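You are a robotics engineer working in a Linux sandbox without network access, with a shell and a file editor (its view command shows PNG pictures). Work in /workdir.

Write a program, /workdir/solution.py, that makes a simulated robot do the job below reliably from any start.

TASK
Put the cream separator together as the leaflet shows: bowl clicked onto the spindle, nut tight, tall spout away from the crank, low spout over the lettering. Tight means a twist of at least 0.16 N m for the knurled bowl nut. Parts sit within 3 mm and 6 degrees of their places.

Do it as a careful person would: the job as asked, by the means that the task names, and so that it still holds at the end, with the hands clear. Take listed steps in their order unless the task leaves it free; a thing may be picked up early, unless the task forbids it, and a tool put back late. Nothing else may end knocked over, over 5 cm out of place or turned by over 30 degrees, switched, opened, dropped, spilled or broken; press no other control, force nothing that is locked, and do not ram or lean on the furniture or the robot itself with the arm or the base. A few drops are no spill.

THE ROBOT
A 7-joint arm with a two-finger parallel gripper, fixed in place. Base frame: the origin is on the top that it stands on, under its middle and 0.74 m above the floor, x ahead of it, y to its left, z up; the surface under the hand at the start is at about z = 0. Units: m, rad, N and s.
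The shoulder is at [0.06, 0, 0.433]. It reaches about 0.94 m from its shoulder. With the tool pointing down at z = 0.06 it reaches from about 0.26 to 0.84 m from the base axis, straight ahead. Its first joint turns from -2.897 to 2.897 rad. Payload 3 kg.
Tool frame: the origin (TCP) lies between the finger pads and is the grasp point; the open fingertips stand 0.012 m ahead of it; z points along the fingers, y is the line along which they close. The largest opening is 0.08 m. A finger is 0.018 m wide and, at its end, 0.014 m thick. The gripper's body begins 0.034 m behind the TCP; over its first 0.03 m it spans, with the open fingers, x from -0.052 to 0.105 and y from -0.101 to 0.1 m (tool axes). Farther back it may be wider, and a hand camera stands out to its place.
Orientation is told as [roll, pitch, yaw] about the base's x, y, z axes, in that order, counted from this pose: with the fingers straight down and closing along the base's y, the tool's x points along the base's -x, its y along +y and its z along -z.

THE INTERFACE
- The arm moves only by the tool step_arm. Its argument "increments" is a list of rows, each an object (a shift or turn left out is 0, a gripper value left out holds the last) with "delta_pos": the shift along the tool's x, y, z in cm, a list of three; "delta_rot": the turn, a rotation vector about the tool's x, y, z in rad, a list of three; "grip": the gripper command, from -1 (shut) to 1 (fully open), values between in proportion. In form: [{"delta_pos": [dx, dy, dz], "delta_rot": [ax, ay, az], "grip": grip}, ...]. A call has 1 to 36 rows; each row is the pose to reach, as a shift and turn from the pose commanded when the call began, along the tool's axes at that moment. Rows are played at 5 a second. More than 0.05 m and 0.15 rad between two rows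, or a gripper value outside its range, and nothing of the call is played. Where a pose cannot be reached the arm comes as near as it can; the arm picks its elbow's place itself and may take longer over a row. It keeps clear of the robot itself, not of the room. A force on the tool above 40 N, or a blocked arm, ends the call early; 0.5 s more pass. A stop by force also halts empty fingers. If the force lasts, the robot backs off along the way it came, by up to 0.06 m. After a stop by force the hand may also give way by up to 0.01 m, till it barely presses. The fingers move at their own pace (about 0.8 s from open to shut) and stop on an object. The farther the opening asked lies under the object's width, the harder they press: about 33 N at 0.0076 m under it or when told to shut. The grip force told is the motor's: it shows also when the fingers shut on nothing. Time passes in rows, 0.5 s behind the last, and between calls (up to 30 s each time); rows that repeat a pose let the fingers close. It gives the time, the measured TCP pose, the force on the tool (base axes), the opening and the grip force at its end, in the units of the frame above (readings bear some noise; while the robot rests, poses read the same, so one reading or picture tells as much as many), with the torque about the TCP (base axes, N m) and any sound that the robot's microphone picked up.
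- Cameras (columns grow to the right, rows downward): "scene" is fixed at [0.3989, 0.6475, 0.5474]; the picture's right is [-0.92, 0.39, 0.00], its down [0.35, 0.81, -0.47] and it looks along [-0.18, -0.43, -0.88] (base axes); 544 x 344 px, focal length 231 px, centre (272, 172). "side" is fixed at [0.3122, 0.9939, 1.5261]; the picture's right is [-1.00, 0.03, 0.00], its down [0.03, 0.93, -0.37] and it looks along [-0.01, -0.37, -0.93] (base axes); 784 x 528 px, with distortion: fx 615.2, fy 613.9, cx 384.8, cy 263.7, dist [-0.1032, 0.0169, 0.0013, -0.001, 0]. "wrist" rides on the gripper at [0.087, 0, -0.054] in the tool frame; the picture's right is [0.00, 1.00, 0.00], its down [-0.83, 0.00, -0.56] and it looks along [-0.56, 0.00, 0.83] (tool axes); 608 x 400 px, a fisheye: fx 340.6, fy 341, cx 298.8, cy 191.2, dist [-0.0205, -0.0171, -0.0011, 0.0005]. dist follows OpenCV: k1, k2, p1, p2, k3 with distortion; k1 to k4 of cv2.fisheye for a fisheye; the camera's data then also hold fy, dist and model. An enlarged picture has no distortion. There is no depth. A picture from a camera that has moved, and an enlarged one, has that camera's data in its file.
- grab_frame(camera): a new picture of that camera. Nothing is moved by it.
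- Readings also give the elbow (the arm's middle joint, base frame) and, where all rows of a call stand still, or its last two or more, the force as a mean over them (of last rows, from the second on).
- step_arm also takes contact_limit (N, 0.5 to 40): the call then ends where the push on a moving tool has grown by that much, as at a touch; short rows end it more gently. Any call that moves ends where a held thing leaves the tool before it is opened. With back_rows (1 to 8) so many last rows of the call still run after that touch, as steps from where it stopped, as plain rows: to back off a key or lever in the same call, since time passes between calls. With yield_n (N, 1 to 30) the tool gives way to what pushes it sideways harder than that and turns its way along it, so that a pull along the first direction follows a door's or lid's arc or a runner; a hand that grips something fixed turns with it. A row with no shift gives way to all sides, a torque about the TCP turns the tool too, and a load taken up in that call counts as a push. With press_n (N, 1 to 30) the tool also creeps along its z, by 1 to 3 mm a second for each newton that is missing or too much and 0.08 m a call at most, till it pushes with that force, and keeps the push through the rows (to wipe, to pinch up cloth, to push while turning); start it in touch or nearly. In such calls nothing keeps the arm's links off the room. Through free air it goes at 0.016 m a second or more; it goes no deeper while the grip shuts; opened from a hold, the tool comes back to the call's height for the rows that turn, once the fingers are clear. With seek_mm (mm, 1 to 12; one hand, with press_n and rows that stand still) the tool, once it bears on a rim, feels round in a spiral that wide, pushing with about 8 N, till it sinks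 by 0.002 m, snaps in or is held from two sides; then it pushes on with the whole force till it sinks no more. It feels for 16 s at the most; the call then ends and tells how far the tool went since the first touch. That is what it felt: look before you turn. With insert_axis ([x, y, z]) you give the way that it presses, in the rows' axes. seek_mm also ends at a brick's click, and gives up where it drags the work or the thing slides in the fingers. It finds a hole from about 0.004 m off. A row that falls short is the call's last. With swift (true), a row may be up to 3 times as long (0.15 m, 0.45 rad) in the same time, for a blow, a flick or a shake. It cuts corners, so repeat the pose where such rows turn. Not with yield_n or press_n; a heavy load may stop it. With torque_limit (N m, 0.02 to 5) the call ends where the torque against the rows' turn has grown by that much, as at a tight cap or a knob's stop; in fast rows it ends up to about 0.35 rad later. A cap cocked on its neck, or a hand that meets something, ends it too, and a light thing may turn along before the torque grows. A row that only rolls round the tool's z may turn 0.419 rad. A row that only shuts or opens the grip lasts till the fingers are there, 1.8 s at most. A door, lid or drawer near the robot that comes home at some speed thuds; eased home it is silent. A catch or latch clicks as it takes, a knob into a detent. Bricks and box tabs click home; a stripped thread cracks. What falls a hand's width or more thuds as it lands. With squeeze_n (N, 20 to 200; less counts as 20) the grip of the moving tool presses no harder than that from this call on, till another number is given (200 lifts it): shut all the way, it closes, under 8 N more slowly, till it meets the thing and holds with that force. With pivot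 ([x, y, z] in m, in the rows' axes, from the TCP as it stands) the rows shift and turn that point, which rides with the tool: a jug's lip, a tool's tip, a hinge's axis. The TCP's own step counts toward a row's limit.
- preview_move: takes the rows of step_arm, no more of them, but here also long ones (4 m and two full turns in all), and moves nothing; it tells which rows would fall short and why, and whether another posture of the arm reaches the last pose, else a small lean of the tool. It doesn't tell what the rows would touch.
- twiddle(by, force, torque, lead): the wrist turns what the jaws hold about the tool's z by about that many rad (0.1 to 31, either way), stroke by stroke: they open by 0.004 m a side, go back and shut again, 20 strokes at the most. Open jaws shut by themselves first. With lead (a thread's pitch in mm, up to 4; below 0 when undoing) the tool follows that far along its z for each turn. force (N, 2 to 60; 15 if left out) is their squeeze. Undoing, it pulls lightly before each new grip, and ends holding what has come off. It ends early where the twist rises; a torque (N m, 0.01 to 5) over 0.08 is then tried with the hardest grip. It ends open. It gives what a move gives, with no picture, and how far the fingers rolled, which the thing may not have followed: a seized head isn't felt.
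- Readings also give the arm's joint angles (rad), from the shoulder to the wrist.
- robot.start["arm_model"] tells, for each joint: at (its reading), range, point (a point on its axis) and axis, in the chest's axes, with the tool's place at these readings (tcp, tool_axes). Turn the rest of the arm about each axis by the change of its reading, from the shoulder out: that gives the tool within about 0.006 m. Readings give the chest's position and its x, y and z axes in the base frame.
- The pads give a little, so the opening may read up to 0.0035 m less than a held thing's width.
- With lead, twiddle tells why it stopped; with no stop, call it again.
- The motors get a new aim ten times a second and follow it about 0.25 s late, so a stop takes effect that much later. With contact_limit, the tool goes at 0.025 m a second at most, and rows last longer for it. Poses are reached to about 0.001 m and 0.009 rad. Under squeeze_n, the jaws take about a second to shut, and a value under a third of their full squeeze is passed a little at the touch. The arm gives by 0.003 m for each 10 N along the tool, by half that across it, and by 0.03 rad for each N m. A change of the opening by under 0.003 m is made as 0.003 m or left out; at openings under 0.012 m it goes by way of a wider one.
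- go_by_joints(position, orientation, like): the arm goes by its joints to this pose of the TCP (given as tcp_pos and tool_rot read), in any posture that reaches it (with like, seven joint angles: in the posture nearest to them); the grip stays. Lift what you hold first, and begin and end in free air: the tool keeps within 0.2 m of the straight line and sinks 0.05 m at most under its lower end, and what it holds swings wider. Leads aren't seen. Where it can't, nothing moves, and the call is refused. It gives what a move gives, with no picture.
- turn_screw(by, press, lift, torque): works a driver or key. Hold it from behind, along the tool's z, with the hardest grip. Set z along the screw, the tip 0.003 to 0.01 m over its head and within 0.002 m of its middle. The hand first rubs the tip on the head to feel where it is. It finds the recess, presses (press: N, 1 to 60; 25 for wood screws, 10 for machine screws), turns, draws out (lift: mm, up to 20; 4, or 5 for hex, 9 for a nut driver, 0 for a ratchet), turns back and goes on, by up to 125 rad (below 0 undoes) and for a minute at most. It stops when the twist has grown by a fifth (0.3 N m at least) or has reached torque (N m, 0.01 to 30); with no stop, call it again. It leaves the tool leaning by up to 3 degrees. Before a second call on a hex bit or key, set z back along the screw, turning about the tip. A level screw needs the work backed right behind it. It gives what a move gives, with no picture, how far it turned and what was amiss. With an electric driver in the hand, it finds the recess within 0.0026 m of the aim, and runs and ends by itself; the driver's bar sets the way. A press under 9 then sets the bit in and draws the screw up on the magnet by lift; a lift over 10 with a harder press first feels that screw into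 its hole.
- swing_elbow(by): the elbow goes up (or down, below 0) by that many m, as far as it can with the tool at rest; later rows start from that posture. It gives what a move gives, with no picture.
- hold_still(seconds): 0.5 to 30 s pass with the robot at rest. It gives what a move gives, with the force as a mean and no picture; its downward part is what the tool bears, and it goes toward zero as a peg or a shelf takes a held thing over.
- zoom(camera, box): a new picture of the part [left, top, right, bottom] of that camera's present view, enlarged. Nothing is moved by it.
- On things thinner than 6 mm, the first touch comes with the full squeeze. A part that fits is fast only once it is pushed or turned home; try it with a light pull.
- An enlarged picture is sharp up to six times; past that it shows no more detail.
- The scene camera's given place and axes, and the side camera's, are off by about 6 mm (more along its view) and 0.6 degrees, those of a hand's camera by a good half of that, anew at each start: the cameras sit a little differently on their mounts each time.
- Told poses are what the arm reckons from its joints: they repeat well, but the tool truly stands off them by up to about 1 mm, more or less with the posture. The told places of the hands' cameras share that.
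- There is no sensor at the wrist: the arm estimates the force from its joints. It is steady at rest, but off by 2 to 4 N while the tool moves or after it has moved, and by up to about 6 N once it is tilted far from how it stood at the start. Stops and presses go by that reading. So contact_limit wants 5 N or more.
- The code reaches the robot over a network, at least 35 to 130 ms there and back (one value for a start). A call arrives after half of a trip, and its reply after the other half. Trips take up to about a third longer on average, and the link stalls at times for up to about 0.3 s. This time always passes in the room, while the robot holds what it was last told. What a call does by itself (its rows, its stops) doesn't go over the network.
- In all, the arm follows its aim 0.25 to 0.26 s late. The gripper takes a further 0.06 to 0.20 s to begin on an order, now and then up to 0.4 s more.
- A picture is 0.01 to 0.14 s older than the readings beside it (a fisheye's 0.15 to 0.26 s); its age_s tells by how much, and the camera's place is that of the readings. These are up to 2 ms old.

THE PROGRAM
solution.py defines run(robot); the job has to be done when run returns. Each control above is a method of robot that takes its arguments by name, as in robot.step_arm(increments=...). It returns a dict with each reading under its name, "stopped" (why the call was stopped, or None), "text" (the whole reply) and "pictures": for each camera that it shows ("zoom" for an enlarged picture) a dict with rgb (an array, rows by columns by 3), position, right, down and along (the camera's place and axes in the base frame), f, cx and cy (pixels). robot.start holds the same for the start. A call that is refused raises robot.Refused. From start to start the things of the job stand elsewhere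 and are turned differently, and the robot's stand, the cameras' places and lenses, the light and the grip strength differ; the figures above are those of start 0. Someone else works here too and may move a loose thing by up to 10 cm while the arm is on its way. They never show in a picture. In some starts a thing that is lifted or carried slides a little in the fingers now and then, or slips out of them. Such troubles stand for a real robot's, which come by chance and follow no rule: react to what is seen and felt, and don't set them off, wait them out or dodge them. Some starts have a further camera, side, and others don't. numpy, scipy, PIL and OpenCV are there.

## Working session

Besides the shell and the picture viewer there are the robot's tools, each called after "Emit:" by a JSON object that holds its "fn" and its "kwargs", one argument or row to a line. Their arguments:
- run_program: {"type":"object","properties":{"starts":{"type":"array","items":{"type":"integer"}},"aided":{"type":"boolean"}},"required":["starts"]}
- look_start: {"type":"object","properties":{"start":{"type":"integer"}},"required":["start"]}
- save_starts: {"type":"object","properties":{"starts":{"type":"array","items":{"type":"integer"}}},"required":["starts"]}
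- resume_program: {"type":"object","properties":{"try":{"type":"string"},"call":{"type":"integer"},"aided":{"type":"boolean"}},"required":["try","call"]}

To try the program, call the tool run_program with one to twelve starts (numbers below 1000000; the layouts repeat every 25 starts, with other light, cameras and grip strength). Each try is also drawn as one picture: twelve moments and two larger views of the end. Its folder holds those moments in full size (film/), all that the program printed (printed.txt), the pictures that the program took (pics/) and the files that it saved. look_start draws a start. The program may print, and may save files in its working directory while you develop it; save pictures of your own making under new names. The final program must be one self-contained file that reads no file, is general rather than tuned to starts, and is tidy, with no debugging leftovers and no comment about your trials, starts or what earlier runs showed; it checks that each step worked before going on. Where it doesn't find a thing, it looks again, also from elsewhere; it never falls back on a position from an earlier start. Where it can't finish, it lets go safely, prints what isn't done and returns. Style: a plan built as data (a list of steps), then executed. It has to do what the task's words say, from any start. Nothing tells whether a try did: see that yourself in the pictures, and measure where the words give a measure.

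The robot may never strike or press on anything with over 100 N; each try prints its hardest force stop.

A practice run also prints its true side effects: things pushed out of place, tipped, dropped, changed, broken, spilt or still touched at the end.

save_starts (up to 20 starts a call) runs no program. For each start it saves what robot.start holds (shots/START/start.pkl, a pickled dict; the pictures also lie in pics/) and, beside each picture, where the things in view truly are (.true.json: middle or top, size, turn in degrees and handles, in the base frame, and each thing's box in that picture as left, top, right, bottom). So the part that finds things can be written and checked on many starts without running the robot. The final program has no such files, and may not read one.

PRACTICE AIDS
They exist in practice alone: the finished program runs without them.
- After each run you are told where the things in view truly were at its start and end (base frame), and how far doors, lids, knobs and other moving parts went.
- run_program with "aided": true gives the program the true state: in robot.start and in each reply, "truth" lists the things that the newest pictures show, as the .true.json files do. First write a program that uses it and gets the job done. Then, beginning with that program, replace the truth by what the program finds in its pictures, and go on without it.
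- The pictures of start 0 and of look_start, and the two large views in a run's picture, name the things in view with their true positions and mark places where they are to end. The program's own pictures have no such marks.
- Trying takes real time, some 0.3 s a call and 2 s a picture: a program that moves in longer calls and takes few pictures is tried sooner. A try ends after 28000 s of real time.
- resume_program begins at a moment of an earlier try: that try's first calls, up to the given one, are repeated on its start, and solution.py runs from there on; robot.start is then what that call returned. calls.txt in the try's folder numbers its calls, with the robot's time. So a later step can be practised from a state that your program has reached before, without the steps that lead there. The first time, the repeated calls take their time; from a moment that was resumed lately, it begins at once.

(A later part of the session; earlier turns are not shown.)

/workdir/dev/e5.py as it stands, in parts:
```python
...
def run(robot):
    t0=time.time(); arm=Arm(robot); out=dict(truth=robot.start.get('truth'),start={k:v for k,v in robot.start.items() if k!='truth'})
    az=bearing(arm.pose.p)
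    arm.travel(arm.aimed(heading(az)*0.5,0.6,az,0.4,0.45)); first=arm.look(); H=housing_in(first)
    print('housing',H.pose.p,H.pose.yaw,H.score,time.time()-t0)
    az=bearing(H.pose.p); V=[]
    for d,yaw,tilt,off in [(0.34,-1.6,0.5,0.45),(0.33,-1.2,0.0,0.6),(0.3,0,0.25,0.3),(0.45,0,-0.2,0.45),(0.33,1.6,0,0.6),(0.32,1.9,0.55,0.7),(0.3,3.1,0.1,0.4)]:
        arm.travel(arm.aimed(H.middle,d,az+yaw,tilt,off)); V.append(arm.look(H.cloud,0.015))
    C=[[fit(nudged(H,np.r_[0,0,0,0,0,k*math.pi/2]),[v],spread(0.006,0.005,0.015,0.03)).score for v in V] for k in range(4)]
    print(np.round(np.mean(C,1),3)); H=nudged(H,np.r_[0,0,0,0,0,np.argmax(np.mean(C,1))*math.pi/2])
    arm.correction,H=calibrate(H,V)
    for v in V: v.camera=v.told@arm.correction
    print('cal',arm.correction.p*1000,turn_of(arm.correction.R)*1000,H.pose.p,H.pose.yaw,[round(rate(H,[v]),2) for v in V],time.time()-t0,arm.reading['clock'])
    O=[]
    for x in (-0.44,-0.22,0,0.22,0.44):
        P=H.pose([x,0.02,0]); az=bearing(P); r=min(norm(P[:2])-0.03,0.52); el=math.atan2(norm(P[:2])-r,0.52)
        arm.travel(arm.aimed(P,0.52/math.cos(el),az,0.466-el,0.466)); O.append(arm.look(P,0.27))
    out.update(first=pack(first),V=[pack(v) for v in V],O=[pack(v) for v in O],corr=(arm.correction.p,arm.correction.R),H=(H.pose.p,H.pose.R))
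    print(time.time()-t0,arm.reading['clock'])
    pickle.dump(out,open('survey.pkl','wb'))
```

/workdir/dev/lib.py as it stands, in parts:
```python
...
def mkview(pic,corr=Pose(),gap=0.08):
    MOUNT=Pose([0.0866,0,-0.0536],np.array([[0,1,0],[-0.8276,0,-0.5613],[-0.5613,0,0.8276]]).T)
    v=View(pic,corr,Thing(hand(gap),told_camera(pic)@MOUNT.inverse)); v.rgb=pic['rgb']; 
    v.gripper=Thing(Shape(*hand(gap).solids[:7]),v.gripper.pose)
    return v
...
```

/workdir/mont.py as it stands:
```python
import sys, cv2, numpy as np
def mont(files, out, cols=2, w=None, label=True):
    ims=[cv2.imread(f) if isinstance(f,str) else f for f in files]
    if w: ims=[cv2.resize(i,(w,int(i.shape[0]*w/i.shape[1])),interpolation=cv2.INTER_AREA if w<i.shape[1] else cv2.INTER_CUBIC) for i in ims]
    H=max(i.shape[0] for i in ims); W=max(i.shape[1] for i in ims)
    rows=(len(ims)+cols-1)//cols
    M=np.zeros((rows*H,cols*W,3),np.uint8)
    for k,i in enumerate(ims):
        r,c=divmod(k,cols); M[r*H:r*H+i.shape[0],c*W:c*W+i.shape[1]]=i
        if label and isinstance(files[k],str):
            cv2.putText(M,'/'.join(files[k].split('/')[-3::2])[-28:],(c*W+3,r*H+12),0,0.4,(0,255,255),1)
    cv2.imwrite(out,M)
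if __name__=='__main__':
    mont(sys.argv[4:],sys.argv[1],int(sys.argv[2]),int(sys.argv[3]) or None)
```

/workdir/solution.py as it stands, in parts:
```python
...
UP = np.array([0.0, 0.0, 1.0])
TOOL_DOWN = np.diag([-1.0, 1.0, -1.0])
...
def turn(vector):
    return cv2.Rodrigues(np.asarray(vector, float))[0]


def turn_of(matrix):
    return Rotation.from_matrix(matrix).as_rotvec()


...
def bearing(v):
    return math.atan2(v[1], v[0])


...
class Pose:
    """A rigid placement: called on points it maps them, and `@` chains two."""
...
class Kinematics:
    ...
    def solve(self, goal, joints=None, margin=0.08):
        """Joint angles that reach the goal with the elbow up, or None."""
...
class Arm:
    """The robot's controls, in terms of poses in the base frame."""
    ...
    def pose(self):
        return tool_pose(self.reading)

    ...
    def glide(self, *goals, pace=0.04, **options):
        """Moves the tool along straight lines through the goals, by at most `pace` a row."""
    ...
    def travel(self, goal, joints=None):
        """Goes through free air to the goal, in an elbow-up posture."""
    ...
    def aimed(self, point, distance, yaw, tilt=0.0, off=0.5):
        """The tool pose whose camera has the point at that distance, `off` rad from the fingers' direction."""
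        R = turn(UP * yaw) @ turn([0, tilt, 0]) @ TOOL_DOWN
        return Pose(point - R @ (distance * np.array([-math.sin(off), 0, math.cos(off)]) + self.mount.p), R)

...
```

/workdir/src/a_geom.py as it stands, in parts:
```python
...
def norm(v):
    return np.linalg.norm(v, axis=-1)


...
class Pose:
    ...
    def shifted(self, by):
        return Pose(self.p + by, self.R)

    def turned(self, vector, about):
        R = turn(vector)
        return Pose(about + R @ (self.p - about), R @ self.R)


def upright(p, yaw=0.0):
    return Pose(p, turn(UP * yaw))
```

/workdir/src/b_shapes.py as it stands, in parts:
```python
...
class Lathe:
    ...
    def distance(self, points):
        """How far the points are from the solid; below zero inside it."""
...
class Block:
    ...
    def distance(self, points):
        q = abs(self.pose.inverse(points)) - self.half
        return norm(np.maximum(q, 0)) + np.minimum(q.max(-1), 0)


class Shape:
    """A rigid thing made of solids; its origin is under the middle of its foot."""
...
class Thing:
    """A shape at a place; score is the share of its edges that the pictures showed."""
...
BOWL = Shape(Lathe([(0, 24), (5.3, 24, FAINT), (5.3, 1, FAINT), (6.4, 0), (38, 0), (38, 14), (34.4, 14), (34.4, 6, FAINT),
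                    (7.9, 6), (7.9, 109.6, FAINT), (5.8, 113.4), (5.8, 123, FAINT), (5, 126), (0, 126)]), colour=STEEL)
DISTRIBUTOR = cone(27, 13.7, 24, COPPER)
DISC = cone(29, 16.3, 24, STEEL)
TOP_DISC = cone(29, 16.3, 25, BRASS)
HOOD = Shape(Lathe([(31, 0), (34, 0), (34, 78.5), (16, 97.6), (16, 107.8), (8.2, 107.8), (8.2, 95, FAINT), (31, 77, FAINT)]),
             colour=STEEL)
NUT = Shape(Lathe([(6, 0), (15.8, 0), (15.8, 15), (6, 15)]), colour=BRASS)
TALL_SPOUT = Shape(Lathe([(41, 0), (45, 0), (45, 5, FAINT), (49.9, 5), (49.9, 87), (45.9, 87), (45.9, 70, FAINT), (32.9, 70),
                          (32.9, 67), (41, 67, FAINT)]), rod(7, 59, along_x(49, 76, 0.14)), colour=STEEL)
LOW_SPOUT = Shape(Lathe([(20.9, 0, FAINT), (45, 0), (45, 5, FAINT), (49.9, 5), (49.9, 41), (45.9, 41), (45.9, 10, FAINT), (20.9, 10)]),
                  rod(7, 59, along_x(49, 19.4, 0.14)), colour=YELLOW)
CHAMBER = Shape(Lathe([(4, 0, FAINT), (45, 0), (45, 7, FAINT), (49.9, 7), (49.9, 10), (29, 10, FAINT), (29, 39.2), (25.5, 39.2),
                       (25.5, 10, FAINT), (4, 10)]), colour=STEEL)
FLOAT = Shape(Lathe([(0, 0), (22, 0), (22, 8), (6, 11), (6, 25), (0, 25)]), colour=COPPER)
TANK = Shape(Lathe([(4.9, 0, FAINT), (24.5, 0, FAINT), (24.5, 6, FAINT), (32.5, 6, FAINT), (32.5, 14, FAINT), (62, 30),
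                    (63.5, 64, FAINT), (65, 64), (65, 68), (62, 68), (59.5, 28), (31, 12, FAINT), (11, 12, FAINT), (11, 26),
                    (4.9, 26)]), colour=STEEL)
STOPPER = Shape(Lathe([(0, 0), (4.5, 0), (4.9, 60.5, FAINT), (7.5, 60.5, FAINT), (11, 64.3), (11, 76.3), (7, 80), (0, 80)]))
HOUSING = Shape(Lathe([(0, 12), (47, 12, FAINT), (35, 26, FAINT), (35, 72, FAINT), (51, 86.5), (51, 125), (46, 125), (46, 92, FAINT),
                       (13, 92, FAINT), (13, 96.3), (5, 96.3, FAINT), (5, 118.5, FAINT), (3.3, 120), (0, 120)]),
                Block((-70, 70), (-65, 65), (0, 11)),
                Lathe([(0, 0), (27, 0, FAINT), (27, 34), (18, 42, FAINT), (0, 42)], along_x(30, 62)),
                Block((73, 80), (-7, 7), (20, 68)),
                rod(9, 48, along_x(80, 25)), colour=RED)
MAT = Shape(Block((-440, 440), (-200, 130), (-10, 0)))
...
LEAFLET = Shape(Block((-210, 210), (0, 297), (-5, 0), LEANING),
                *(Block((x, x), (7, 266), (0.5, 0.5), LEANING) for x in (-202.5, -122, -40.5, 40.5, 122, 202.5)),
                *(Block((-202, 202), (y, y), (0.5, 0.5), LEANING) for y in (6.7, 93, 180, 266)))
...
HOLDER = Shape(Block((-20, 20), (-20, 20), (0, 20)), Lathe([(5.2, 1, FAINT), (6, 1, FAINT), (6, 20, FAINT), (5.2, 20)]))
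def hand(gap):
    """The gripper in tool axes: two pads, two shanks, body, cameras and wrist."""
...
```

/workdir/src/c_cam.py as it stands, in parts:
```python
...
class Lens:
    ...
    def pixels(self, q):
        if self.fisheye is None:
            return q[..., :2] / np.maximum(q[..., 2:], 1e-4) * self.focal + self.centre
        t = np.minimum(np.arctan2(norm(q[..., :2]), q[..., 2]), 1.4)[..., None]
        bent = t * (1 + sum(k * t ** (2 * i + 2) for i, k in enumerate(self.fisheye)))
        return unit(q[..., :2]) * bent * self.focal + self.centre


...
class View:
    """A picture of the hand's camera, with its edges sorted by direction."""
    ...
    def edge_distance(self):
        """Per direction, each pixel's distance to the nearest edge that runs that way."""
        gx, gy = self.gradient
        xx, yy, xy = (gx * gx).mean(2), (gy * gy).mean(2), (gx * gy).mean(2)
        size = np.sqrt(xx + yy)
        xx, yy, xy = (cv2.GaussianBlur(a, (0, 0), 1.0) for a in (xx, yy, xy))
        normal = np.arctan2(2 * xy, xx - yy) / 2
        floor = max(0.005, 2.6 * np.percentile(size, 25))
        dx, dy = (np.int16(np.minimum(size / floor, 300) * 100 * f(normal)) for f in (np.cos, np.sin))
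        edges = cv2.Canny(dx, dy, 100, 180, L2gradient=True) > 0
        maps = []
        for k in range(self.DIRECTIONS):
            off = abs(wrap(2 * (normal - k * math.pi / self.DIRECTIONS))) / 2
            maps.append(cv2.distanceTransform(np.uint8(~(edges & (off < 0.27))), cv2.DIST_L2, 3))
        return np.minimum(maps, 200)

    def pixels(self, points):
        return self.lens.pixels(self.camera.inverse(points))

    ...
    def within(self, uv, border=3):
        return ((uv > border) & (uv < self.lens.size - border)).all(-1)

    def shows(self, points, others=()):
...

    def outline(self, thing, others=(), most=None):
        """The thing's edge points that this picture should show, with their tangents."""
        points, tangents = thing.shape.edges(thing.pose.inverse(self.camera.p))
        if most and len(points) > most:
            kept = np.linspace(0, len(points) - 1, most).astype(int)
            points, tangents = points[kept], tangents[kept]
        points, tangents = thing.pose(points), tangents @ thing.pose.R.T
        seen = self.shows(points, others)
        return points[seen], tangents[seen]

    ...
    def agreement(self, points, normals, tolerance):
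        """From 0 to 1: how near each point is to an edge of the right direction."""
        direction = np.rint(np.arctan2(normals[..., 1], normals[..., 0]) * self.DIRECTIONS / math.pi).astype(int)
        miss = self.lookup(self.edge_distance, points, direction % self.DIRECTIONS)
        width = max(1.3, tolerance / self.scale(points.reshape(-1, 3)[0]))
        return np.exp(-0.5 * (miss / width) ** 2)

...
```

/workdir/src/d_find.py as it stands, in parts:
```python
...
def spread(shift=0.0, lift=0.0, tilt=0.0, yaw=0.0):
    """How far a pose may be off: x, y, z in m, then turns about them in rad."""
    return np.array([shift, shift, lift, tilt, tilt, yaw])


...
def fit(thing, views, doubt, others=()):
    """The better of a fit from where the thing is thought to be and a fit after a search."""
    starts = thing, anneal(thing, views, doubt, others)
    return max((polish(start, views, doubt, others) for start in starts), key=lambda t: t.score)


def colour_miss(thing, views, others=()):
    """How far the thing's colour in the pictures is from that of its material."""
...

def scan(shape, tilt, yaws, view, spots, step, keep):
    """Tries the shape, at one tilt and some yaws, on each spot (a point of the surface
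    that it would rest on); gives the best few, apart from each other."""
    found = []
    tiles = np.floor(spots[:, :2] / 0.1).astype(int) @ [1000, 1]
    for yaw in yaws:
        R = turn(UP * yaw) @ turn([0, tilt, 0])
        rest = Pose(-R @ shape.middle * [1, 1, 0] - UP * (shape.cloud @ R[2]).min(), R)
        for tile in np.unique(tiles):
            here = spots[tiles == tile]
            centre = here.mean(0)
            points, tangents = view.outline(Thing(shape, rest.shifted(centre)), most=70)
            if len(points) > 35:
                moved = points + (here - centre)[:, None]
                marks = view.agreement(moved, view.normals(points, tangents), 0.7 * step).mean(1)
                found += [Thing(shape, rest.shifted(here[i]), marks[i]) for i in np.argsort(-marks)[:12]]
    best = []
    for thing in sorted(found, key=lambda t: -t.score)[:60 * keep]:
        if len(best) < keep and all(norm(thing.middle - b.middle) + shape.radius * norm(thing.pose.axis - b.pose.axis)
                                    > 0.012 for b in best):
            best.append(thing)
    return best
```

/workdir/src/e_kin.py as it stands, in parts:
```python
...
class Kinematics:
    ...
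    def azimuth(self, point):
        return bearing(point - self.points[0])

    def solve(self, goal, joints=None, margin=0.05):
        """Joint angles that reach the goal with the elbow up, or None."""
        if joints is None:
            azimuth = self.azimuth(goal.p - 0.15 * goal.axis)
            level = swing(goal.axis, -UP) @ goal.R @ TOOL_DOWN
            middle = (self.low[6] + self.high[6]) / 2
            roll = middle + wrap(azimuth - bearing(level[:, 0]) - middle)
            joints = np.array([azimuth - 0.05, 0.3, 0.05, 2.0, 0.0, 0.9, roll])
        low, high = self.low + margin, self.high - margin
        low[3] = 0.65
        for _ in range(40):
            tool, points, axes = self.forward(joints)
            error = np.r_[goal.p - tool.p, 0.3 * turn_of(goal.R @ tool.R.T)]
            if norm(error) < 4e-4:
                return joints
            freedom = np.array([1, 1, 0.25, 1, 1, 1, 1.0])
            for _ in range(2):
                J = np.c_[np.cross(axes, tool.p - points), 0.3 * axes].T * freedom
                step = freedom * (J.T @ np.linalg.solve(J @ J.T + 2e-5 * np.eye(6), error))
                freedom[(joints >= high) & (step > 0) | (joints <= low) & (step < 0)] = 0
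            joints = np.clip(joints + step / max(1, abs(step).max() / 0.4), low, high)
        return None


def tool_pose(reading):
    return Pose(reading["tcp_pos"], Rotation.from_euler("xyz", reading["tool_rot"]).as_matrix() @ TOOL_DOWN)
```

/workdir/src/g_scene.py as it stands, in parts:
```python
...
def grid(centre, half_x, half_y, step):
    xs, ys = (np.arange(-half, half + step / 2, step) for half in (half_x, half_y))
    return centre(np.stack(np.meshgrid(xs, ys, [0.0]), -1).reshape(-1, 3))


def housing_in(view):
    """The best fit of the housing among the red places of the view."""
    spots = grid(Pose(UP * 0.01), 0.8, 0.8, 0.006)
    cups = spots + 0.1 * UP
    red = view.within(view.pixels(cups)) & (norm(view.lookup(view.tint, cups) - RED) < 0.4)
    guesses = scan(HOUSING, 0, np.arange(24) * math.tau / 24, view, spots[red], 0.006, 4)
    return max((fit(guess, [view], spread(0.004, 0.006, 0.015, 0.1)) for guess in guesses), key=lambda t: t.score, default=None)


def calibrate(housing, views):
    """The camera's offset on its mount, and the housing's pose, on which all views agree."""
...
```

```bash
cd /workdir; cat > tmp/t.py <<'E'
exec(open('dev/lib.py').read())
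import json
for s in range(20):
    T={}
    for f in glob.glob(f'shots/{s}/pics/*.true.json'):
        for t in json.load(open(f))['things']: T[(t['name'],tuple(t.get('centre',t.get('middle',[0]))))]=t
    low=[t for t in T.values() if t['name'].startswith('low')]
    if not low: print(s,'none'); continue
    low=low[0]; yaw=math.radians(low['yaw'])+math.pi; H=upright(low['centre'],yaw)([0.32,0.0495,0])
    print(s,H[:2],low['yaw'],round(norm(H[:2]-[0.06,0]),3))
E
python3 tmp/t.py
```

```text
0 [0.25  0.364] -45.0 0.411
1 [0.215 0.258] -45.0 0.301
2 [0.286 0.329] -45.0 0.399
3 [0.434 0.13 ] -90.0 0.396
4 [ 0.399 -0.215] -135.0 0.402
5 [0.286 0.329] -45.0 0.399
6 [0.385 0.181] -90.0 0.372
7 [0.286 0.329] -45.0 0.399
8 [0.18  0.293] -45.0 0.317
9 [0.385 0.181] -90.0 0.372
10 [0.25  0.364] -45.0 0.411
11 [0.215 0.399] -45.0 0.428
12 [0.215 0.329] -45.0 0.364
13 [0.215 0.399] -45.0 0.428
14 [0.286 0.329] -45.0 0.399
15 [0.434 0.23 ] -90.0 0.439
16 [0.25  0.364] -45.0 0.411
17 [0.434 0.13 ] -90.0 0.396
18 [0.286 0.258] -45.0 0.343
19 [0.18  0.293] -45.0 0.317
```

```bash
cd /workdir; cat > dev/e6.py <<'E'

def run(robot):
    arm=Arm(robot); K=arm.kinematics; np.set_printoptions(precision=3,suppress=True)
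    H=np.array([0.215,0.258,0]); az=K.azimuth(H)
    for yaw in (0,math.pi/2):
        T=Pose(H+UP*0.45,turn(UP*(az+yaw))@TOOL_DOWN); arm.travel(T); print(arm.joints,K.solve(T))
        for z in (0.35,0.3,0.25,0.2,0.17):
            T=Pose(H+UP*z,T.R); s=arm.glide(T); print(z,s,(arm.pose.p-T.p)*1000,turn_of(arm.pose.R@T.R.T),arm.joints,K.solve(T),arm.reading['force'],arm.reading['clock'])
        print(arm.reading['text'])
        arm.glide(Pose(H+UP*0.45,T.R)); print(arm.joints)
E
cat src/*.py dev/e6.py > solution.py
```

```text
(no output)
```

Emit:
{"fn": "run_program", "kwargs": {
  "starts": [1],
  "aided": true
}}

```text
start 1: the program ran to its end; ended at 19 s after 14 calls; force stops 0; side effects: none; picture: runs/008_start1/film.png
truly, at the start (base frame, m): copper distributor middle [0.544, -0.058, 0.018], turned -113.0 degrees; skimming disc middle [0.481, 0.205, 0.022], turned 135.0 degrees; skimming disc middle [0.4, 0.27, 0.022], turned -127.0 degrees; skimming disc middle [0.368, 0.348, 0.022], turned -53.0 degrees; skimming disc middle [0.047, 0.269, 0.022], turned -111.0 degrees; skimming disc middle [0.285, 0.443, 0.022], turned 142.0 degrees; skimming disc middle [0.163, 0.523, 0.022], turned 135.0 degrees; brass top disc middle [0.544, 0.142, 0.023], turned 135.0 degrees; bowl hood middle [0.224, -0.012, 0.034], turned 138.0 degrees; tall milk spout middle [0.403, -0.126, 0.052], turned 110.0 degrees; low cream spout middle [0.476, 0.067, 0.031], turned -45.0 degrees; float chamber middle [0.1, 0.378, 0.03], turned 137.0 degrees; copper float middle [0.011, 0.711, 0.013], turned 119.0 degrees; milk tank middle [-0.071, 0.474, 0.044], turned 135.0 degrees; tank stopper middle [-0.013, 0.319, 0.018], turned 48.0 degrees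; bowl bottom middle [0.361, 0.17, 0.073], turned 135.0 degrees
truly, at the end (base frame, m): copper distributor middle [0.544, -0.058, 0.018], turned -113.0 degrees; skimming disc middle [0.481, 0.205, 0.022], turned 135.0 degrees; skimming disc middle [0.4, 0.27, 0.022], turned -127.0 degrees; skimming disc middle [0.368, 0.348, 0.022], turned -53.0 degrees; skimming disc middle [0.047, 0.269, 0.022], turned -111.0 degrees; skimming disc middle [0.285, 0.443, 0.022], turned 142.0 degrees; skimming disc middle [0.163, 0.523, 0.022], turned 135.0 degrees; brass top disc middle [0.544, 0.142, 0.023], turned 135.0 degrees; bowl hood middle [0.224, -0.012, 0.034], turned 138.0 degrees; tall milk spout middle [0.403, -0.126, 0.052], turned 110.0 degrees; low cream spout middle [0.476, 0.067, 0.031], turned -45.0 degrees; float chamber middle [0.1, 0.378, 0.03], turned 137.0 degrees; copper float middle [0.011, 0.711, 0.013], turned 119.0 degrees; milk tank middle [-0.071, 0.474, 0.044], turned 135.0 degrees; tank stopper middle [-0.013, 0.319, 0.018], turned 48.0 degrees; bowl bottom middle [0.361, 0.17, 0.073], turned 135.0 degrees
ne [-0.8 -0.2 -0.3] [-0.002  0.001  0.   ] [ 0.956 -0.569  0.096  2.997  0.08   0.716 -0.052] [ 0.723 -0.596  0.385  2.987  0.316  0.743 -0.22 ] [0.2, -0.6, 2.5] 4.8
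0.25 None [-0.1  0.   0.4] [-0.002  0.001  0.   ] [ 0.948 -0.382  0.106  3.03   0.084  0.496 -0.056] [ 0.329 -0.52   0.91   2.987  0.733  0.627 -0.49 ] [0.1, -0.3, 1.8] 5.8
0.2 None [0.3 0.8 0.1] [-0.002  0.001  0.001] [ 0.799 -0.147  0.281  3.025  0.157  0.262 -0.105] [ 0.111 -0.252  1.142  2.987  0.731  0.346 -0.49 ] [-0.7, -0.6, 1.7] 6.7
0.17 None [ 0.4 -0.1  0.2] [ 0.001 -0.005 -0.002] [ 0.724  0.009  0.291  3.014 -0.051  0.115  0.038] None [2.6, -0.8, 1.8] 7.5
clock: 7.5
tcp_pos: [0.2154, 0.2579, 0.1702]
tool_rot: [-0.004, -0.004, 1.028]
force: [2.6, -0.8, 1.8]
moment: [0.17, 0.15, 0.24]
finger_gap: 0.08
finger_force: 0.0
joint angles: [0.724, 0.009, 0.291, 3.014, -0.051, 0.115, 0.038]
elbow: [0.105, 0.0722, 0.748]
joints allow a turn about the tool's z of: [2.094, -3.665]
chest position: [0.0001, 0.0001, 0.433]
chest axes: [[1.0, 0.0, 0.0], [0.0, 1.0, 0.0], [0.0, 0.0, 1.0]]
[ 0.735 -0.86   0.253  2.74   0.201  1.248 -0.192]
[ 0.981 -0.827  0.044  2.737  0.035  1.232 -1.606] [ 0.974 -0.83   0.049  2.74   0.038  1.231 -1.606]
0.35 None [ 0.3  0.9 -0.6] [ 0.     0.002 -0.001] [ 0.984 -0.695  0.051  2.93   0.044  0.908 -1.604] [ 0.986 -0.706  0.05   2.935  0.041  0.911 -1.601] [-0.1, -0.3, 2.4] 13.4
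0.3 None [ 0.5 -0.7  0. ] [ 0.001 -0.009  0.   ] [ 0.983 -0.572  0.061  3.002  0.04   0.709 -1.597] [ 0.688 -0.607  0.428  2.987  0.355  0.75  -1.818] [1.0, -1.3, 1.2] 14.4
0.25 None [-0.2  0.1  0. ] [-0.002  0.003  0.   ] [ 0.986 -0.379  0.058  3.03   0.049  0.494 -1.604] [ 0.316 -0.531  0.928  2.987  0.752  0.634 -2.075] [0.0, 1.4, 1.7] 15.3
0.2 None [0.2 0.3 0.3] [-0.002  0.003  0.   ] [ 0.841 -0.148  0.232  3.026  0.138  0.264 -1.663] [ 0.104 -0.257  1.153  2.987  0.747  0.349 -2.072] [-0.6, -0.7, 1.5] 16.3
0.17 None [-0.1 -0.2  0. ] [ 0.004 -0.003 -0.007] [ 0.784  0.009  0.241  3.018 -0.021  0.11  -1.55 ] None [0.2, 1.2, 1.2] 17.0
clock: 17.0
tcp_pos: [0.2149, 0.2578, 0.17]
tool_rot: [-0.005, 0.0, 2.594]
force: [0.2, 1.2, 1.2]
moment: [0.02, 0.05, 0.35]
finger_gap: 0.08
finger_force: 0.0
joint angles: [0.784, 0.009, 0.241, 3.018, -0.021, 0.11, -1.55]
elbow: [0.1051, 0.0721, 0.748]
joints allow a turn about the tool's z of: [3.665, -2.094]
chest position: [0.0001, 0.0001, 0.433]
chest axes: [[1.0, 0.0, 0.0], [0.0, 1.0, 0.0], [0.0, 0.0, 1.0]]
[ 0.757 -0.848  0.237  2.733  0.188  1.246 -1.749]
```

```bash
cd /workdir; python3 - <<'E'
s=open('src/e_kin.py').read()
s=s.replace("        low[3] = 0.65\n","        low[3], high[3] = 0.65, self.high[3] - 0.008\n")
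open('src/e_kin.py','w').write(s)
s=open('dev/e5.py').read()
s=s.replace('''    az=bearing(H.pose.p); V=[]''','''    az=arm.kinematics.azimuth(H.pose.p); V=[]''')
s=s.replace('''(0.34,-1.6,0.5,0.45),(0.33,-1.2,0.0,0.6),(0.3,0,0.25,0.3),(0.45,0,-0.2,0.45),(0.33,1.6,0,0.6),(0.32,1.9,0.55,0.7),(0.3,3.1,0.1,0.4)''','''(0.34,-1.5,0.55,0.45),(0.35,-1.2,0.0,0.6),(0.31,0,0.3,0.3),(0.48,0.3,0.0,0.35),(0.35,1.5,0,0.6),(0.33,1.5,0.55,0.7),(0.32,3.1,-0.1,0.4)''')
s=s.replace("P=H.pose([x,0.02,0]); az=bearing(P); r=min(norm(P[:2])-0.03,0.52); el=math.atan2(norm(P[:2])-r,0.52)","P=H.pose([x,0.02,0]); az=arm.kinematics.azimuth(P); r=min(norm(P[:2])-0.03,0.52); el=math.atan2(norm(P[:2])-r,0.52)")
open('dev/e5.py','w').write(s)
E
cat > tmp/t.py <<'E'
exec(open('dev/lib.py').read())
D=pickle.load(open(f'runs/006_start1/survey.pkl','rb'))
class R: start=D['start']
arm=Arm(R); K=arm.kinematics
for r in (0.28,0.3,0.45):
  H=np.array([r+0.06,0,0.07]); print(r)
  for d,yaw,tilt,off in [(0.34,-1.5,0.55,0.45),(0.35,-1.2,0.0,0.6),(0.31,0,0.3,0.3),(0.48,0.3,0.0,0.35),(0.35,1.5,0,0.6),(0.33,1.5,0.55,0.7),(0.32,3.1,-0.1,0.4)]:
    T=arm.aimed(H,d,yaw,tilt,off); print('  ',T.p,K.solve(T))
E
python3 tmp/t.py; cat src/*.py dev/e5.py > solution.py
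```

```text
0.28
   [ 0.346 -0.079  0.318] [-0.573 -0.415  0.058  2.807  0.523  1.14   0.659]
   [0.3   0.104 0.305] [-0.362 -1.127  0.985  3.029  0.944  1.192  0.94 ]
   [ 0.407 -0.     0.304] [-0.049 -0.234  0.051  2.649  0.012  1.027 -0.01 ]
   [ 0.265 -0.023  0.467] [-0.177 -1.232  0.046  2.864  0.043  1.509 -0.464]
   [ 0.332 -0.111  0.305] [-0.428 -0.618  0.05   3.013  0.043  0.746 -1.918]
   [ 0.34  -0.004  0.306] [ 0.218 -0.533  0.045  2.955 -0.599  1.001 -0.843]
   [ 0.402 -0.002  0.306] [-0.057 -0.375  0.051  2.802  0.031  0.814 -3.132]
0.3
   [ 0.366 -0.079  0.318] [-0.545 -0.356  0.059  2.757  0.537  1.121  0.676]
   [0.32  0.104 0.305] [-0.056 -0.757  0.563  3.029  0.508  0.855  1.225]
   [ 0.427 -0.     0.304] [-0.05  -0.175  0.05   2.587  0.009  1.03  -0.007]
   [ 0.285 -0.023  0.467] [-0.165 -1.141  0.047  2.834  0.042  1.448 -0.45 ]
   [ 0.352 -0.111  0.305] [-0.405 -0.539  0.05   2.96   0.039  0.72  -1.891]
   [ 0.36  -0.004  0.306] [ 0.197 -0.458  0.044  2.898 -0.619  0.98  -0.841]
   [ 0.422 -0.002  0.306] [-0.058 -0.309  0.051  2.742  0.027  0.808 -3.129]
0.45
   [ 0.516 -0.079  0.318] [-0.404  0.039  0.065  2.336  0.571  1.082  0.806]
   [0.47  0.104 0.305] [ 0.198 -0.169  0.05   2.627  0.014  0.684  1.438]
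   [ 0.577 -0.     0.304] [-0.048  0.231  0.05   2.07  -0.012  1.141  0.01 ]
   [ 0.435 -0.023  0.467] [-0.118 -0.563  0.05   2.523  0.028  1.181 -0.386]
   [ 0.502 -0.111  0.305] [-0.296 -0.077  0.05   2.523  0.006  0.695 -1.75 ]
   [ 0.51  -0.004  0.306] [ 0.123 -0.012  0.034  2.447 -0.669  0.962 -0.88 ]
   [ 0.572 -0.002  0.306] [-0.057  0.112  0.05   2.255 -0.002  0.874 -3.105]
```

Emit:
{"fn": "run_program", "kwargs": {
  "starts": [1,8],
  "aided": true
}}

```text
start 1: the program ran to its end; ended at 41 s after 26 calls; force stops 0; side effects: none; picture: runs/009_start1/film.png
truly, at the start (base frame, m): copper distributor middle [0.544, -0.058, 0.018], turned -113.0 degrees; skimming disc middle [0.481, 0.205, 0.022], turned 135.0 degrees; skimming disc middle [0.4, 0.27, 0.022], turned -127.0 degrees; skimming disc middle [0.368, 0.348, 0.022], turned -53.0 degrees; skimming disc middle [0.047, 0.269, 0.022], turned -111.0 degrees; skimming disc middle [0.285, 0.443, 0.022], turned 142.0 degrees; skimming disc middle [0.163, 0.523, 0.022], turned 135.0 degrees; brass top disc middle [0.544, 0.142, 0.023], turned 135.0 degrees; bowl hood middle [0.224, -0.012, 0.034], turned 138.0 degrees; tall milk spout middle [0.403, -0.126, 0.052], turned 110.0 degrees; low cream spout middle [0.476, 0.067, 0.031], turned -45.0 degrees; float chamber middle [0.1, 0.378, 0.03], turned 137.0 degrees; copper float middle [0.011, 0.711, 0.013], turned 119.0 degrees; milk tank middle [-0.071, 0.474, 0.044], turned 135.0 degrees; tank stopper middle [-0.013, 0.319, 0.018], turned 48.0 degrees; bowl bottom middle [0.361, 0.17, 0.073], turned 135.0 degrees
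truly, at the end (base frame, m): copper distributor middle [0.544, -0.058, 0.018], turned -113.0 degrees; skimming disc middle [0.481, 0.205, 0.022], turned 135.0 degrees; skimming disc middle [0.4, 0.27, 0.022], turned -127.0 degrees; skimming disc middle [0.368, 0.348, 0.022], turned -53.0 degrees; skimming disc middle [0.047, 0.269, 0.022], turned -111.0 degrees; skimming disc middle [0.285, 0.443, 0.022], turned 142.0 degrees; skimming disc middle [0.163, 0.523, 0.022], turned 135.0 degrees; brass top disc middle [0.544, 0.142, 0.023], turned 135.0 degrees; bowl hood middle [0.224, -0.012, 0.034], turned 138.0 degrees; tall milk spout middle [0.403, -0.126, 0.052], turned 110.0 degrees; low cream spout middle [0.476, 0.067, 0.031], turned -45.0 degrees; float chamber middle [0.1, 0.378, 0.03], turned 137.0 degrees; copper float middle [0.011, 0.711, 0.013], turned 119.0 degrees; milk tank middle [-0.071, 0.474, 0.044], turned 135.0 degrees; tank stopper middle [-0.013, 0.319, 0.018], turned 48.0 degrees; bowl bottom middle [0.361, 0.17, 0.073], turned 135.0 degrees
housing [0.2135352  0.25532687 0.02057934] -0.8053167871676024 0.709526723583218 8.154441833496094
[0.625 0.498 0.742 0.495]
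cal [-1.90529548  0.21952274  5.66848595] [-1.37721844  3.43034709 -0.10646018] [0.2156851  0.25775497 0.01022249] 2.3546576267858588 [np.float64(0.54), np.float64(0.6), np.float64(0.66), np.float64(0.72), np.float64(0.68), np.float64(0.73), np.float64(0.61)] 41.14600586891174 22.4
60.974188804626465 40.5

start 8: the program ran to its end; ended at 43 s after 26 calls; force stops 0; side effects: none; picture: runs/009_start8/film.png
truly, at the start (base frame, m): copper distributor middle [0.62, 0.124, 0.022], turned -88.0 degrees; skimming disc middle [0.445, 0.241, 0.022], turned 135.0 degrees; skimming disc middle [0.415, 0.315, 0.022], turned 36.0 degrees; skimming disc middle [0.318, 0.368, 0.022], turned 135.0 degrees; skimming disc middle [0.272, 0.438, 0.022], turned 10.0 degrees; skimming disc middle [0.21, 0.504, 0.022], turned 74.0 degrees; skimming disc middle [0.136, 0.578, 0.022], turned -65.0 degrees; brass top disc middle [0.509, 0.177, 0.023], turned 135.0 degrees; bowl hood middle [0.244, 0.104, 0.064], turned 160.0 degrees; tall milk spout middle [0.376, -0.102, 0.052], turned -27.0 degrees; low cream spout middle [0.441, 0.102, 0.031], turned -45.0 degrees; float chamber middle [0.055, 0.388, 0.03], turned 121.0 degrees; copper float middle [0.001, 0.731, 0.023], turned 130.0 degrees; milk tank middle [-0.043, 0.521, 0.044], turned 4.0 degrees; tank stopper middle [-0.12, 0.336, 0.009], turned 18.0 degrees; bowl bottom middle [0.306, 0.18, 0.033], turned -77.0 degrees
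truly, at the end (base frame, m): copper distributor middle [0.62, 0.124, 0.022], turned -88.0 degrees; skimming disc middle [0.445, 0.241, 0.022], turned 135.0 degrees; skimming disc middle [0.415, 0.315, 0.022], turned 36.0 degrees; skimming disc middle [0.318, 0.368, 0.022], turned 135.0 degrees; skimming disc middle [0.272, 0.438, 0.022], turned 10.0 degrees; skimming disc middle [0.21, 0.504, 0.022], turned 74.0 degrees; skimming disc middle [0.136, 0.578, 0.022], turned -65.0 degrees; brass top disc middle [0.509, 0.177, 0.023], turned 135.0 degrees; bowl hood middle [0.244, 0.104, 0.064], turned 160.0 degrees; tall milk spout middle [0.376, -0.102, 0.052], turned -27.0 degrees; low cream spout middle [0.441, 0.102, 0.031], turned -45.0 degrees; float chamber middle [0.055, 0.388, 0.03], turned 121.0 degrees; copper float middle [0.001, 0.731, 0.023], turned 130.0 degrees; milk tank middle [-0.043, 0.521, 0.044], turned 4.0 degrees; tank stopper middle [-0.12, 0.336, 0.009], turned 18.0 degrees; bowl bottom middle [0.306, 0.18, 0.033], turned -77.0 degrees
housing [0.18058125 0.29683209 0.00813988] 2.3496007400277277 0.6961951018620441 6.9251275062561035
[0.75  0.524 0.663 0.518]
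cal [-0.63476177 -2.35733417 -2.34580991] [ 4.42333985 -1.09392817  1.3378986 ] [0.18059107 0.29308207 0.0100339 ] 2.3538515469906076 [np.float64(0.75), np.float64(0.61), np.float64(0.67), np.float64(0.67), np.float64(0.64), np.float64(0.69), np.float64(0.62)] 41.84402847290039 24.1
63.293256998062134 42.9
```

```bash
cd /workdir; cat >> dev/lib.py <<'E'
NAMES={'copper distributor':DISTRIBUTOR,'skimming disc':DISC,'brass top disc':TOP_DISC,'bowl hood':HOOD,'tall milk spout':TALL_SPOUT,'low cream spout':LOW_SPOUT,'float chamber':CHAMBER,'copper float':FLOAT,'milk tank':TANK,'tank stopper':STOPPER,'bowl bottom':BOWL,'nut':NUT,'holder':HOLDER,'leaflet':LEAFLET,'housing':HOUSING}
NAME={v:k for k,v in NAMES.items()}
def centre(t): return t.pose(t.shape.middle+[0.029 if t.shape in (TALL_SPOUT,LOW_SPOUT) else 0,0,0])
def vs_truth(t,truth):
    c=[x for x in truth if x['name']==NAME[t.shape]]
    if not c: return None
    x=min(c,key=lambda x:norm(np.array(x['centre'])-centre(t)))
    return (centre(t)-x['centre'])*1000,math.degrees(t.pose.tilt)-x['tilt']
def unpack(d,corr):
    v=View(d['pic'],corr,Thing(Shape(*hand(0.08).solids[:6]),Pose(*d['tool']))); v.rgb=d['pic']['rgb']; return v
def load(f):
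    D=pickle.load(open(f,'rb')); corr=Pose(*D['corr']); D['views']=[unpack(d,corr) for d in D['O']]; D['cal']=[unpack(d,corr) for d in D['V']]; D['housing']=Thing(HOUSING,Pose(*D['H'])); return D
E
mkdir -p data; cp runs/009_start1/survey.pkl data/s1.pkl; cp runs/009_start8/survey.pkl data/s8.pkl
cat > tmp/t.py <<'E'
exec(open('dev/lib.py').read())
for s in (0,2,3,4,6,7,9,14):
    D=pickle.load(open(f'runs/006_start{s}/survey.pkl','rb')); V=[mkview(l['pic']) for l in D['L']]
    corr,H=calibrate(Thing(HOUSING,upright(D['H'],D['yaw'])),[V[0],*V[2:5]])
    pk=lambda l:dict(pic=l['pic'],tool=(tool_pose(l['reading']).p,tool_pose(l['reading']).R))
    print(s,corr.p*1000,turn_of(corr.R)*1000,(H.pose.p-D['H'])*1000)
    pickle.dump(dict(truth=D['truth'],start=D['start'],O=[pk(l) for l in D['L'][1:]],V=[],first=pk(D['L'][0]),corr=(corr.p,corr.R),H=(H.pose.p,H.pose.R)),open(f'data/s{s}.pkl','wb'))
# resting tilts
from scipy.spatial import ConvexHull
for n,sh in NAMES.items():
    if n in('leaflet','housing','holder'): continue
    c=sh.solids[0].corners; P=np.r_[c,c*[-1,1]]; h=ConvexHull(P)
    print(n,[(round(math.degrees(math.atan2(e[0],-e[1]))),round(1000*norm(P[s[0]]-P[s[1]]))) for e,s in zip(h.equations,h.simplices) if e[0]>=-1e-9])
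E
python3 tmp/t.py
```

```text
0 [6.195 1.465 0.129] [ -0.294  12.478 -12.818] [-1.891  4.98   0.029]
2 [ 4.626 -1.815 -4.289] [ 0.834  4.865 -5.459] [-1.042  0.964 -0.194]
3 [ 9.081 -1.308 -2.031] [-1.925 -1.294 -3.498] [-0.958  5.854  0.264]
4 [ 3.564  0.463 -1.44 ] [ 1.125 -2.643  0.344] [ 4.028 -1.801  0.34 ]
6 [ 0.915 -5.37   2.399] [-0.629 -3.244  5.901] [-1.381 -3.364  0.178]
7 [-1.292 -4.489 -1.284] [-9.091  5.393 -6.2  ] [-2.414  1.674  0.066]
9 [ 2.522 -6.714 -4.713] [-5.959 -2.065 -0.957] [-0.967 -1.801  0.028]
14 [-0.699 -4.048  3.283] [-7.109  6.986 -3.286] [-1.326 -0.164  0.396]
copper distributor [(0, 54), (-180, 26), (90, 2), (122, 26)]
skimming disc [(0, 58), (-180, 26), (90, 2), (126, 27)]
brass top disc [(0, 58), (-180, 26), (90, 2), (125, 28)]
bowl hood [(0, 68), (90, 78), (122, 34), (-180, 32)]
tall milk spout [(90, 82), (-180, 100), (46, 7), (0, 90)]
low cream spout [(90, 36), (-180, 100), (46, 7), (0, 90)]
float chamber [(-180, 58), (90, 3), (126, 36), (55, 9), (0, 90)]
copper float [(0, 44), (-180, 12), (90, 8), (133, 23)]
milk tank [(90, 4), (85, 34), (-180, 130), (0, 49), (37, 10), (39, 38)]
tank stopper [(84, 65), (0, 9), (-180, 14), (90, 12), (137, 5)]
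bowl bottom [(0, 76), (-180, 10), (90, 14), (106, 117)]
nut [(0, 32), (90, 15), (-180, 32)]
```

```bash
cd /workdir; python3 - <<'E'
s=open('src/d_find.py').read()
a=s.index('def scan(')
s=s[:a]+'''def resting(shape, tilt, yaw):
    """The shape's pose when it rests on the origin, so tilted and turned."""
    R = turn(UP * yaw) @ turn([0, tilt, 0])
    return Pose(-R @ shape.middle * [1, 1, 0] - UP * (shape.cloud @ R[2]).min(), R)


def scan(shape, tilt, yaws, view, spots, tolerance):
    """Tries the shape, at one tilt and some yaws, on each spot that it might rest on."""
    found = []
    spots = spots[view.within(view.pixels(spots))]
    tiles = np.floor(spots[:, :2] / 0.14).astype(int) @ [1000, 1]
    for tile in np.unique(tiles):
        here = spots[tiles == tile]
        centre = here.mean(0)
        for yaw in yaws:
            rest = resting(shape, tilt, yaw)
            points, tangents = view.outline(Thing(shape, rest.shifted(centre)), most=120, framed=False)
            normals, left = view.normals(points, tangents), here
            for stride, keep in ((len(points) // 14, len(here) // 12 + 6), (1, 6)):
                moved = points[::stride] + (left - centre)[:, None]
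                marks = view.agreement(moved, normals[::stride], tolerance).mean(1)
                order = np.argsort(-marks)[:keep]
                left, marks = left[order], marks[order]
            found += [Thing(shape, rest.shifted(spot), mark) for spot, mark in zip(left, marks)]
    return found


def distinct(guesses, most):
    """The best guesses that differ from each other."""
    best = []
    for thing in sorted(guesses, key=lambda t: -t.score)[:80 * most]:
        if len(best) < most and all(norm(thing.middle - b.middle) + thing.shape.radius * norm(thing.pose.axis - b.pose.axis)
                                    > 0.015 for b in best):
            best.append(thing)
    return best
'''
open('src/d_find.py','w').write(s)
s=open('src/c_cam.py').read()
s=s.replace("def outline(self, thing, others=(), most=None):","def outline(self, thing, others=(), most=None, framed=True):")
s=s.replace("        seen = self.shows(points, others)\n","        seen = self.shows(points, others) if framed else slice(None)\n")
s=s.replace("        return np.minimum(maps, 200)\n","        return np.pad(np.minimum(maps, 200)[:, 1:-1, 1:-1], ((0, 0), (1, 1), (1, 1)), constant_values=200)\n")
open('src/c_cam.py','w').write(s)
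s=open('src/g_scene.py').read()
s=s.replace("guesses = scan(HOUSING, 0, np.arange(24) * math.tau / 24, view, spots[red], 0.006, 4)","guesses = distinct(scan(HOUSING, 0, np.arange(24) * math.tau / 24, view, spots[red], 0.004), 4)")
open('src/g_scene.py','w').write(s)
E
cat > tmp/t.py <<'E'
exec(open('dev/lib.py').read())
for s in sys.argv[1:]:
    D=load(f'data/s{s}.pkl'); H=D['housing']; V=D['views']; mat=Thing(MAT,H.pose)
    spots=grid(H.pose@Pose([0,0.04,0]),0.6,0.28,0.003); spots[mat.distance(spots)>0.001,2]-=0.01
    known=[H]
    A=lambda n: np.arange(n)*math.tau/n
    for shape,tilts,n in [(TANK,[0],1),(TALL_SPOUT,[0],1),(LOW_SPOUT,[0],1),(CHAMBER,[0],1),(HOOD,[0,90],1),(BOWL,[0,103],1),(DISC,[0],8),(FLOAT,[0],1),(HOLDER,[0],1),(NUT,[0,90],1),(STOPPER,[0,88],1)]:
        out=[]
        for k in known: spots=spots[norm((spots-k.middle)[:,:2])>min(0.025,k.shape.radius)]
        for tilt in tilts:
            t0=time.time(); yaws=A(36) if tilt else A(12) if shape in(TALL_SPOUT,LOW_SPOUT) else A(6)/4 if shape is HOLDER else [0]
            G=distinct([g for v in V for g in scan(shape,math.radians(tilt),yaws,v,spots,0.002)],n+2); t1=time.time()
            F=[fit(g,[v for v in V if v.within(v.pixels(g.middle))],spread(0.003,0.004,0.12,0.2),known) for g in G]
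            print(s,NAME[shape],tilt,f'{t1-t0:.1f}s {time.time()-t1:.1f}s',' '.join(f"[{g.score:.2f} {f.score:.2f} c{colour_miss(f,V,known):.2f} d{norm((vs_truth(f,D['truth']) or [np.zeros(3)])[0]):.0f}]" for g,f in zip(G,F)))
            out+=F
        known+=sorted(out,key=lambda t:-t.score)[:n]
E
python3 tmp/t.py 1 8
```

```text
1 milk tank 0 1.8s 0.5s [0.80 0.65 c0.12 d4] [0.43 0.21 c0.65 d386] [0.39 0.26 c0.32 d804]
1 tall milk spout 0 9.8s 0.7s [0.65 0.67 c0.13 d38] [0.53 0.40 c0.07 d589] [0.46 0.33 c0.55 d249]
1 low cream spout 0 9.0s 0.8s [0.71 0.63 c0.08 d47] [0.64 0.44 c0.59 d498] [0.52 0.42 c0.59 d496]
1 float chamber 0 0.8s 0.6s [0.94 0.90 c0.09 d3] [0.50 0.23 c0.37 d636] [0.48 0.25 c0.05 d423]
1 bowl hood 0 0.8s 0.7s [0.56 0.36 c0.07 d222] [0.40 0.21 c0.11 d239] [0.39 0.25 c0.07 d228]
1 bowl hood 90 23.3s 0.4s [0.63 0.57 c0.13 d3] [0.57 0.38 c0.20 d627] [0.52 0.34 c0.20 d600]
1 bowl bottom 0 0.8s 0.6s [0.77 0.73 c0.07 d1] [0.37 0.25 c0.15 d540] [0.36 0.22 c0.21 d584]
1 bowl bottom 103 24.4s 0.7s [0.54 0.29 c0.44 d398] [0.53 0.29 c0.45 d422] [0.51 0.22 c0.07 d60]
1 skimming disc 0 0.7s 1.5s [0.91 0.80 c0.06 d3] [0.84 0.81 c0.06 d2] [0.84 0.74 c0.05 d2] [0.82 0.76 c0.06 d1] [0.82 0.67 c0.10 d2] [0.81 0.71 c0.05 d1] [0.78 0.74 c0.79 d89] [0.61 0.57 c0.64 d272] [0.44 0.25 c0.09 d130] [0.42 0.30 c0.21 d385]
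1 copper float 0 0.6s 0.4s [0.75 0.65 c0.14 d4] [0.67 0.21 c0.30 d531] [0.61 0.33 c0.30 d456]
1 holder 0 3.4s 0.4s [0.87 0.82 c0.00 d0] [0.49 0.33 c0.00 d0] [0.49 0.24 c0.00 d0]
1 nut 0 0.6s 0.4s [0.82 0.73 c0.46 d0] [0.65 0.45 c0.90 d0] [0.63 0.00 cinf d0]
1 nut 90 18.4s 0.3s [0.82 0.38 c0.77 d0] [0.81 0.38 c0.77 d0] [0.81 0.51 c0.72 d0]
1 tank stopper 0 0.6s 0.5s [0.62 0.26 c0.00 d41] [0.57 0.26 c0.00 d256] [0.56 0.24 c0.00 d660]
1 tank stopper 88 19.5s 0.5s [0.65 0.50 c0.00 d3] [0.62 0.30 c0.00 d564] [0.59 0.55 c0.00 d164]
8 milk tank 0 1.5s 0.5s [0.77 0.67 c0.09 d1] [0.45 0.34 c0.12 d732] [0.43 0.20 c0.56 d346]
8 tall milk spout 0 8.6s 0.6s [0.70 0.75 c0.09 d3] [0.53 0.41 c0.08 d588] [0.48 0.63 c0.11 d38]
8 low cream spout 0 8.5s 0.4s [0.71 0.73 c0.09 d35] [0.70 0.53 c0.59 d453]
8 float chamber 0 0.7s 0.6s [0.88 0.83 c0.09 d1] [0.45 0.19 c0.35 d555] [0.44 0.14 c0.69 d202]
8 bowl hood 0 0.7s 0.5s [0.78 0.76 c0.01 d1] [0.46 0.28 c0.15 d229] [0.43 0.20 c0.16 d515]
8 bowl hood 90 24.0s 0.3s [0.60 0.37 c0.18 d533] [0.59 0.43 c0.17 d486] [0.58 0.41 c0.18 d562]
8 bowl bottom 0 0.7s 0.4s [0.40 0.25 c0.45 d646] [0.40 0.20 c0.47 d459] [0.38 0.24 c0.18 d460]
8 bowl bottom 103 24.7s 0.6s [0.63 0.61 c0.02 d1] [0.55 0.41 c0.48 d629] [0.53 0.40 c0.47 d611]
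8 skimming disc 0 0.7s 1.7s [0.93 0.83 c0.04 d2] [0.91 0.80 c0.06 d0] [0.90 0.83 c0.04 d3] [0.89 0.80 c0.05 d1] [0.86 0.76 c0.76 d91] [0.86 0.81 c0.04 d2] [0.85 0.85 c0.07 d1] [0.69 0.59 c0.58 d212] [0.47 0.43 c0.20 d561] [0.40 0.28 c0.07 d150]
8 copper float 0 0.7s 0.5s [0.75 0.68 c0.14 d1] [0.58 0.16 c0.73 d422] [0.57 0.25 c0.31 d509]
8 holder 0 3.8s 0.6s [0.89 0.79 c0.00 d0] [0.54 0.41 c0.00 d0] [0.52 0.30 c0.00 d0]
8 nut 0 0.6s 0.4s [0.68 0.41 c0.90 d0] [0.65 0.00 cinf d0] [0.58 0.49 c0.68 d0]
8 nut 90 19.6s 0.4s [0.80 0.57 c0.48 d0] [0.80 0.57 c0.48 d0] [0.80 0.43 c0.86 d0]
8 tank stopper 0 0.6s 0.5s [0.58 0.28 c0.00 d26] [0.57 0.31 c0.00 d330] [0.56 0.25 c0.00 d333]
8 tank stopper 88 20.1s 0.3s [0.62 0.45 c0.00 d2] [0.61 0.47 c0.00 d111] [0.60 0.51 c0.00 d122]
```

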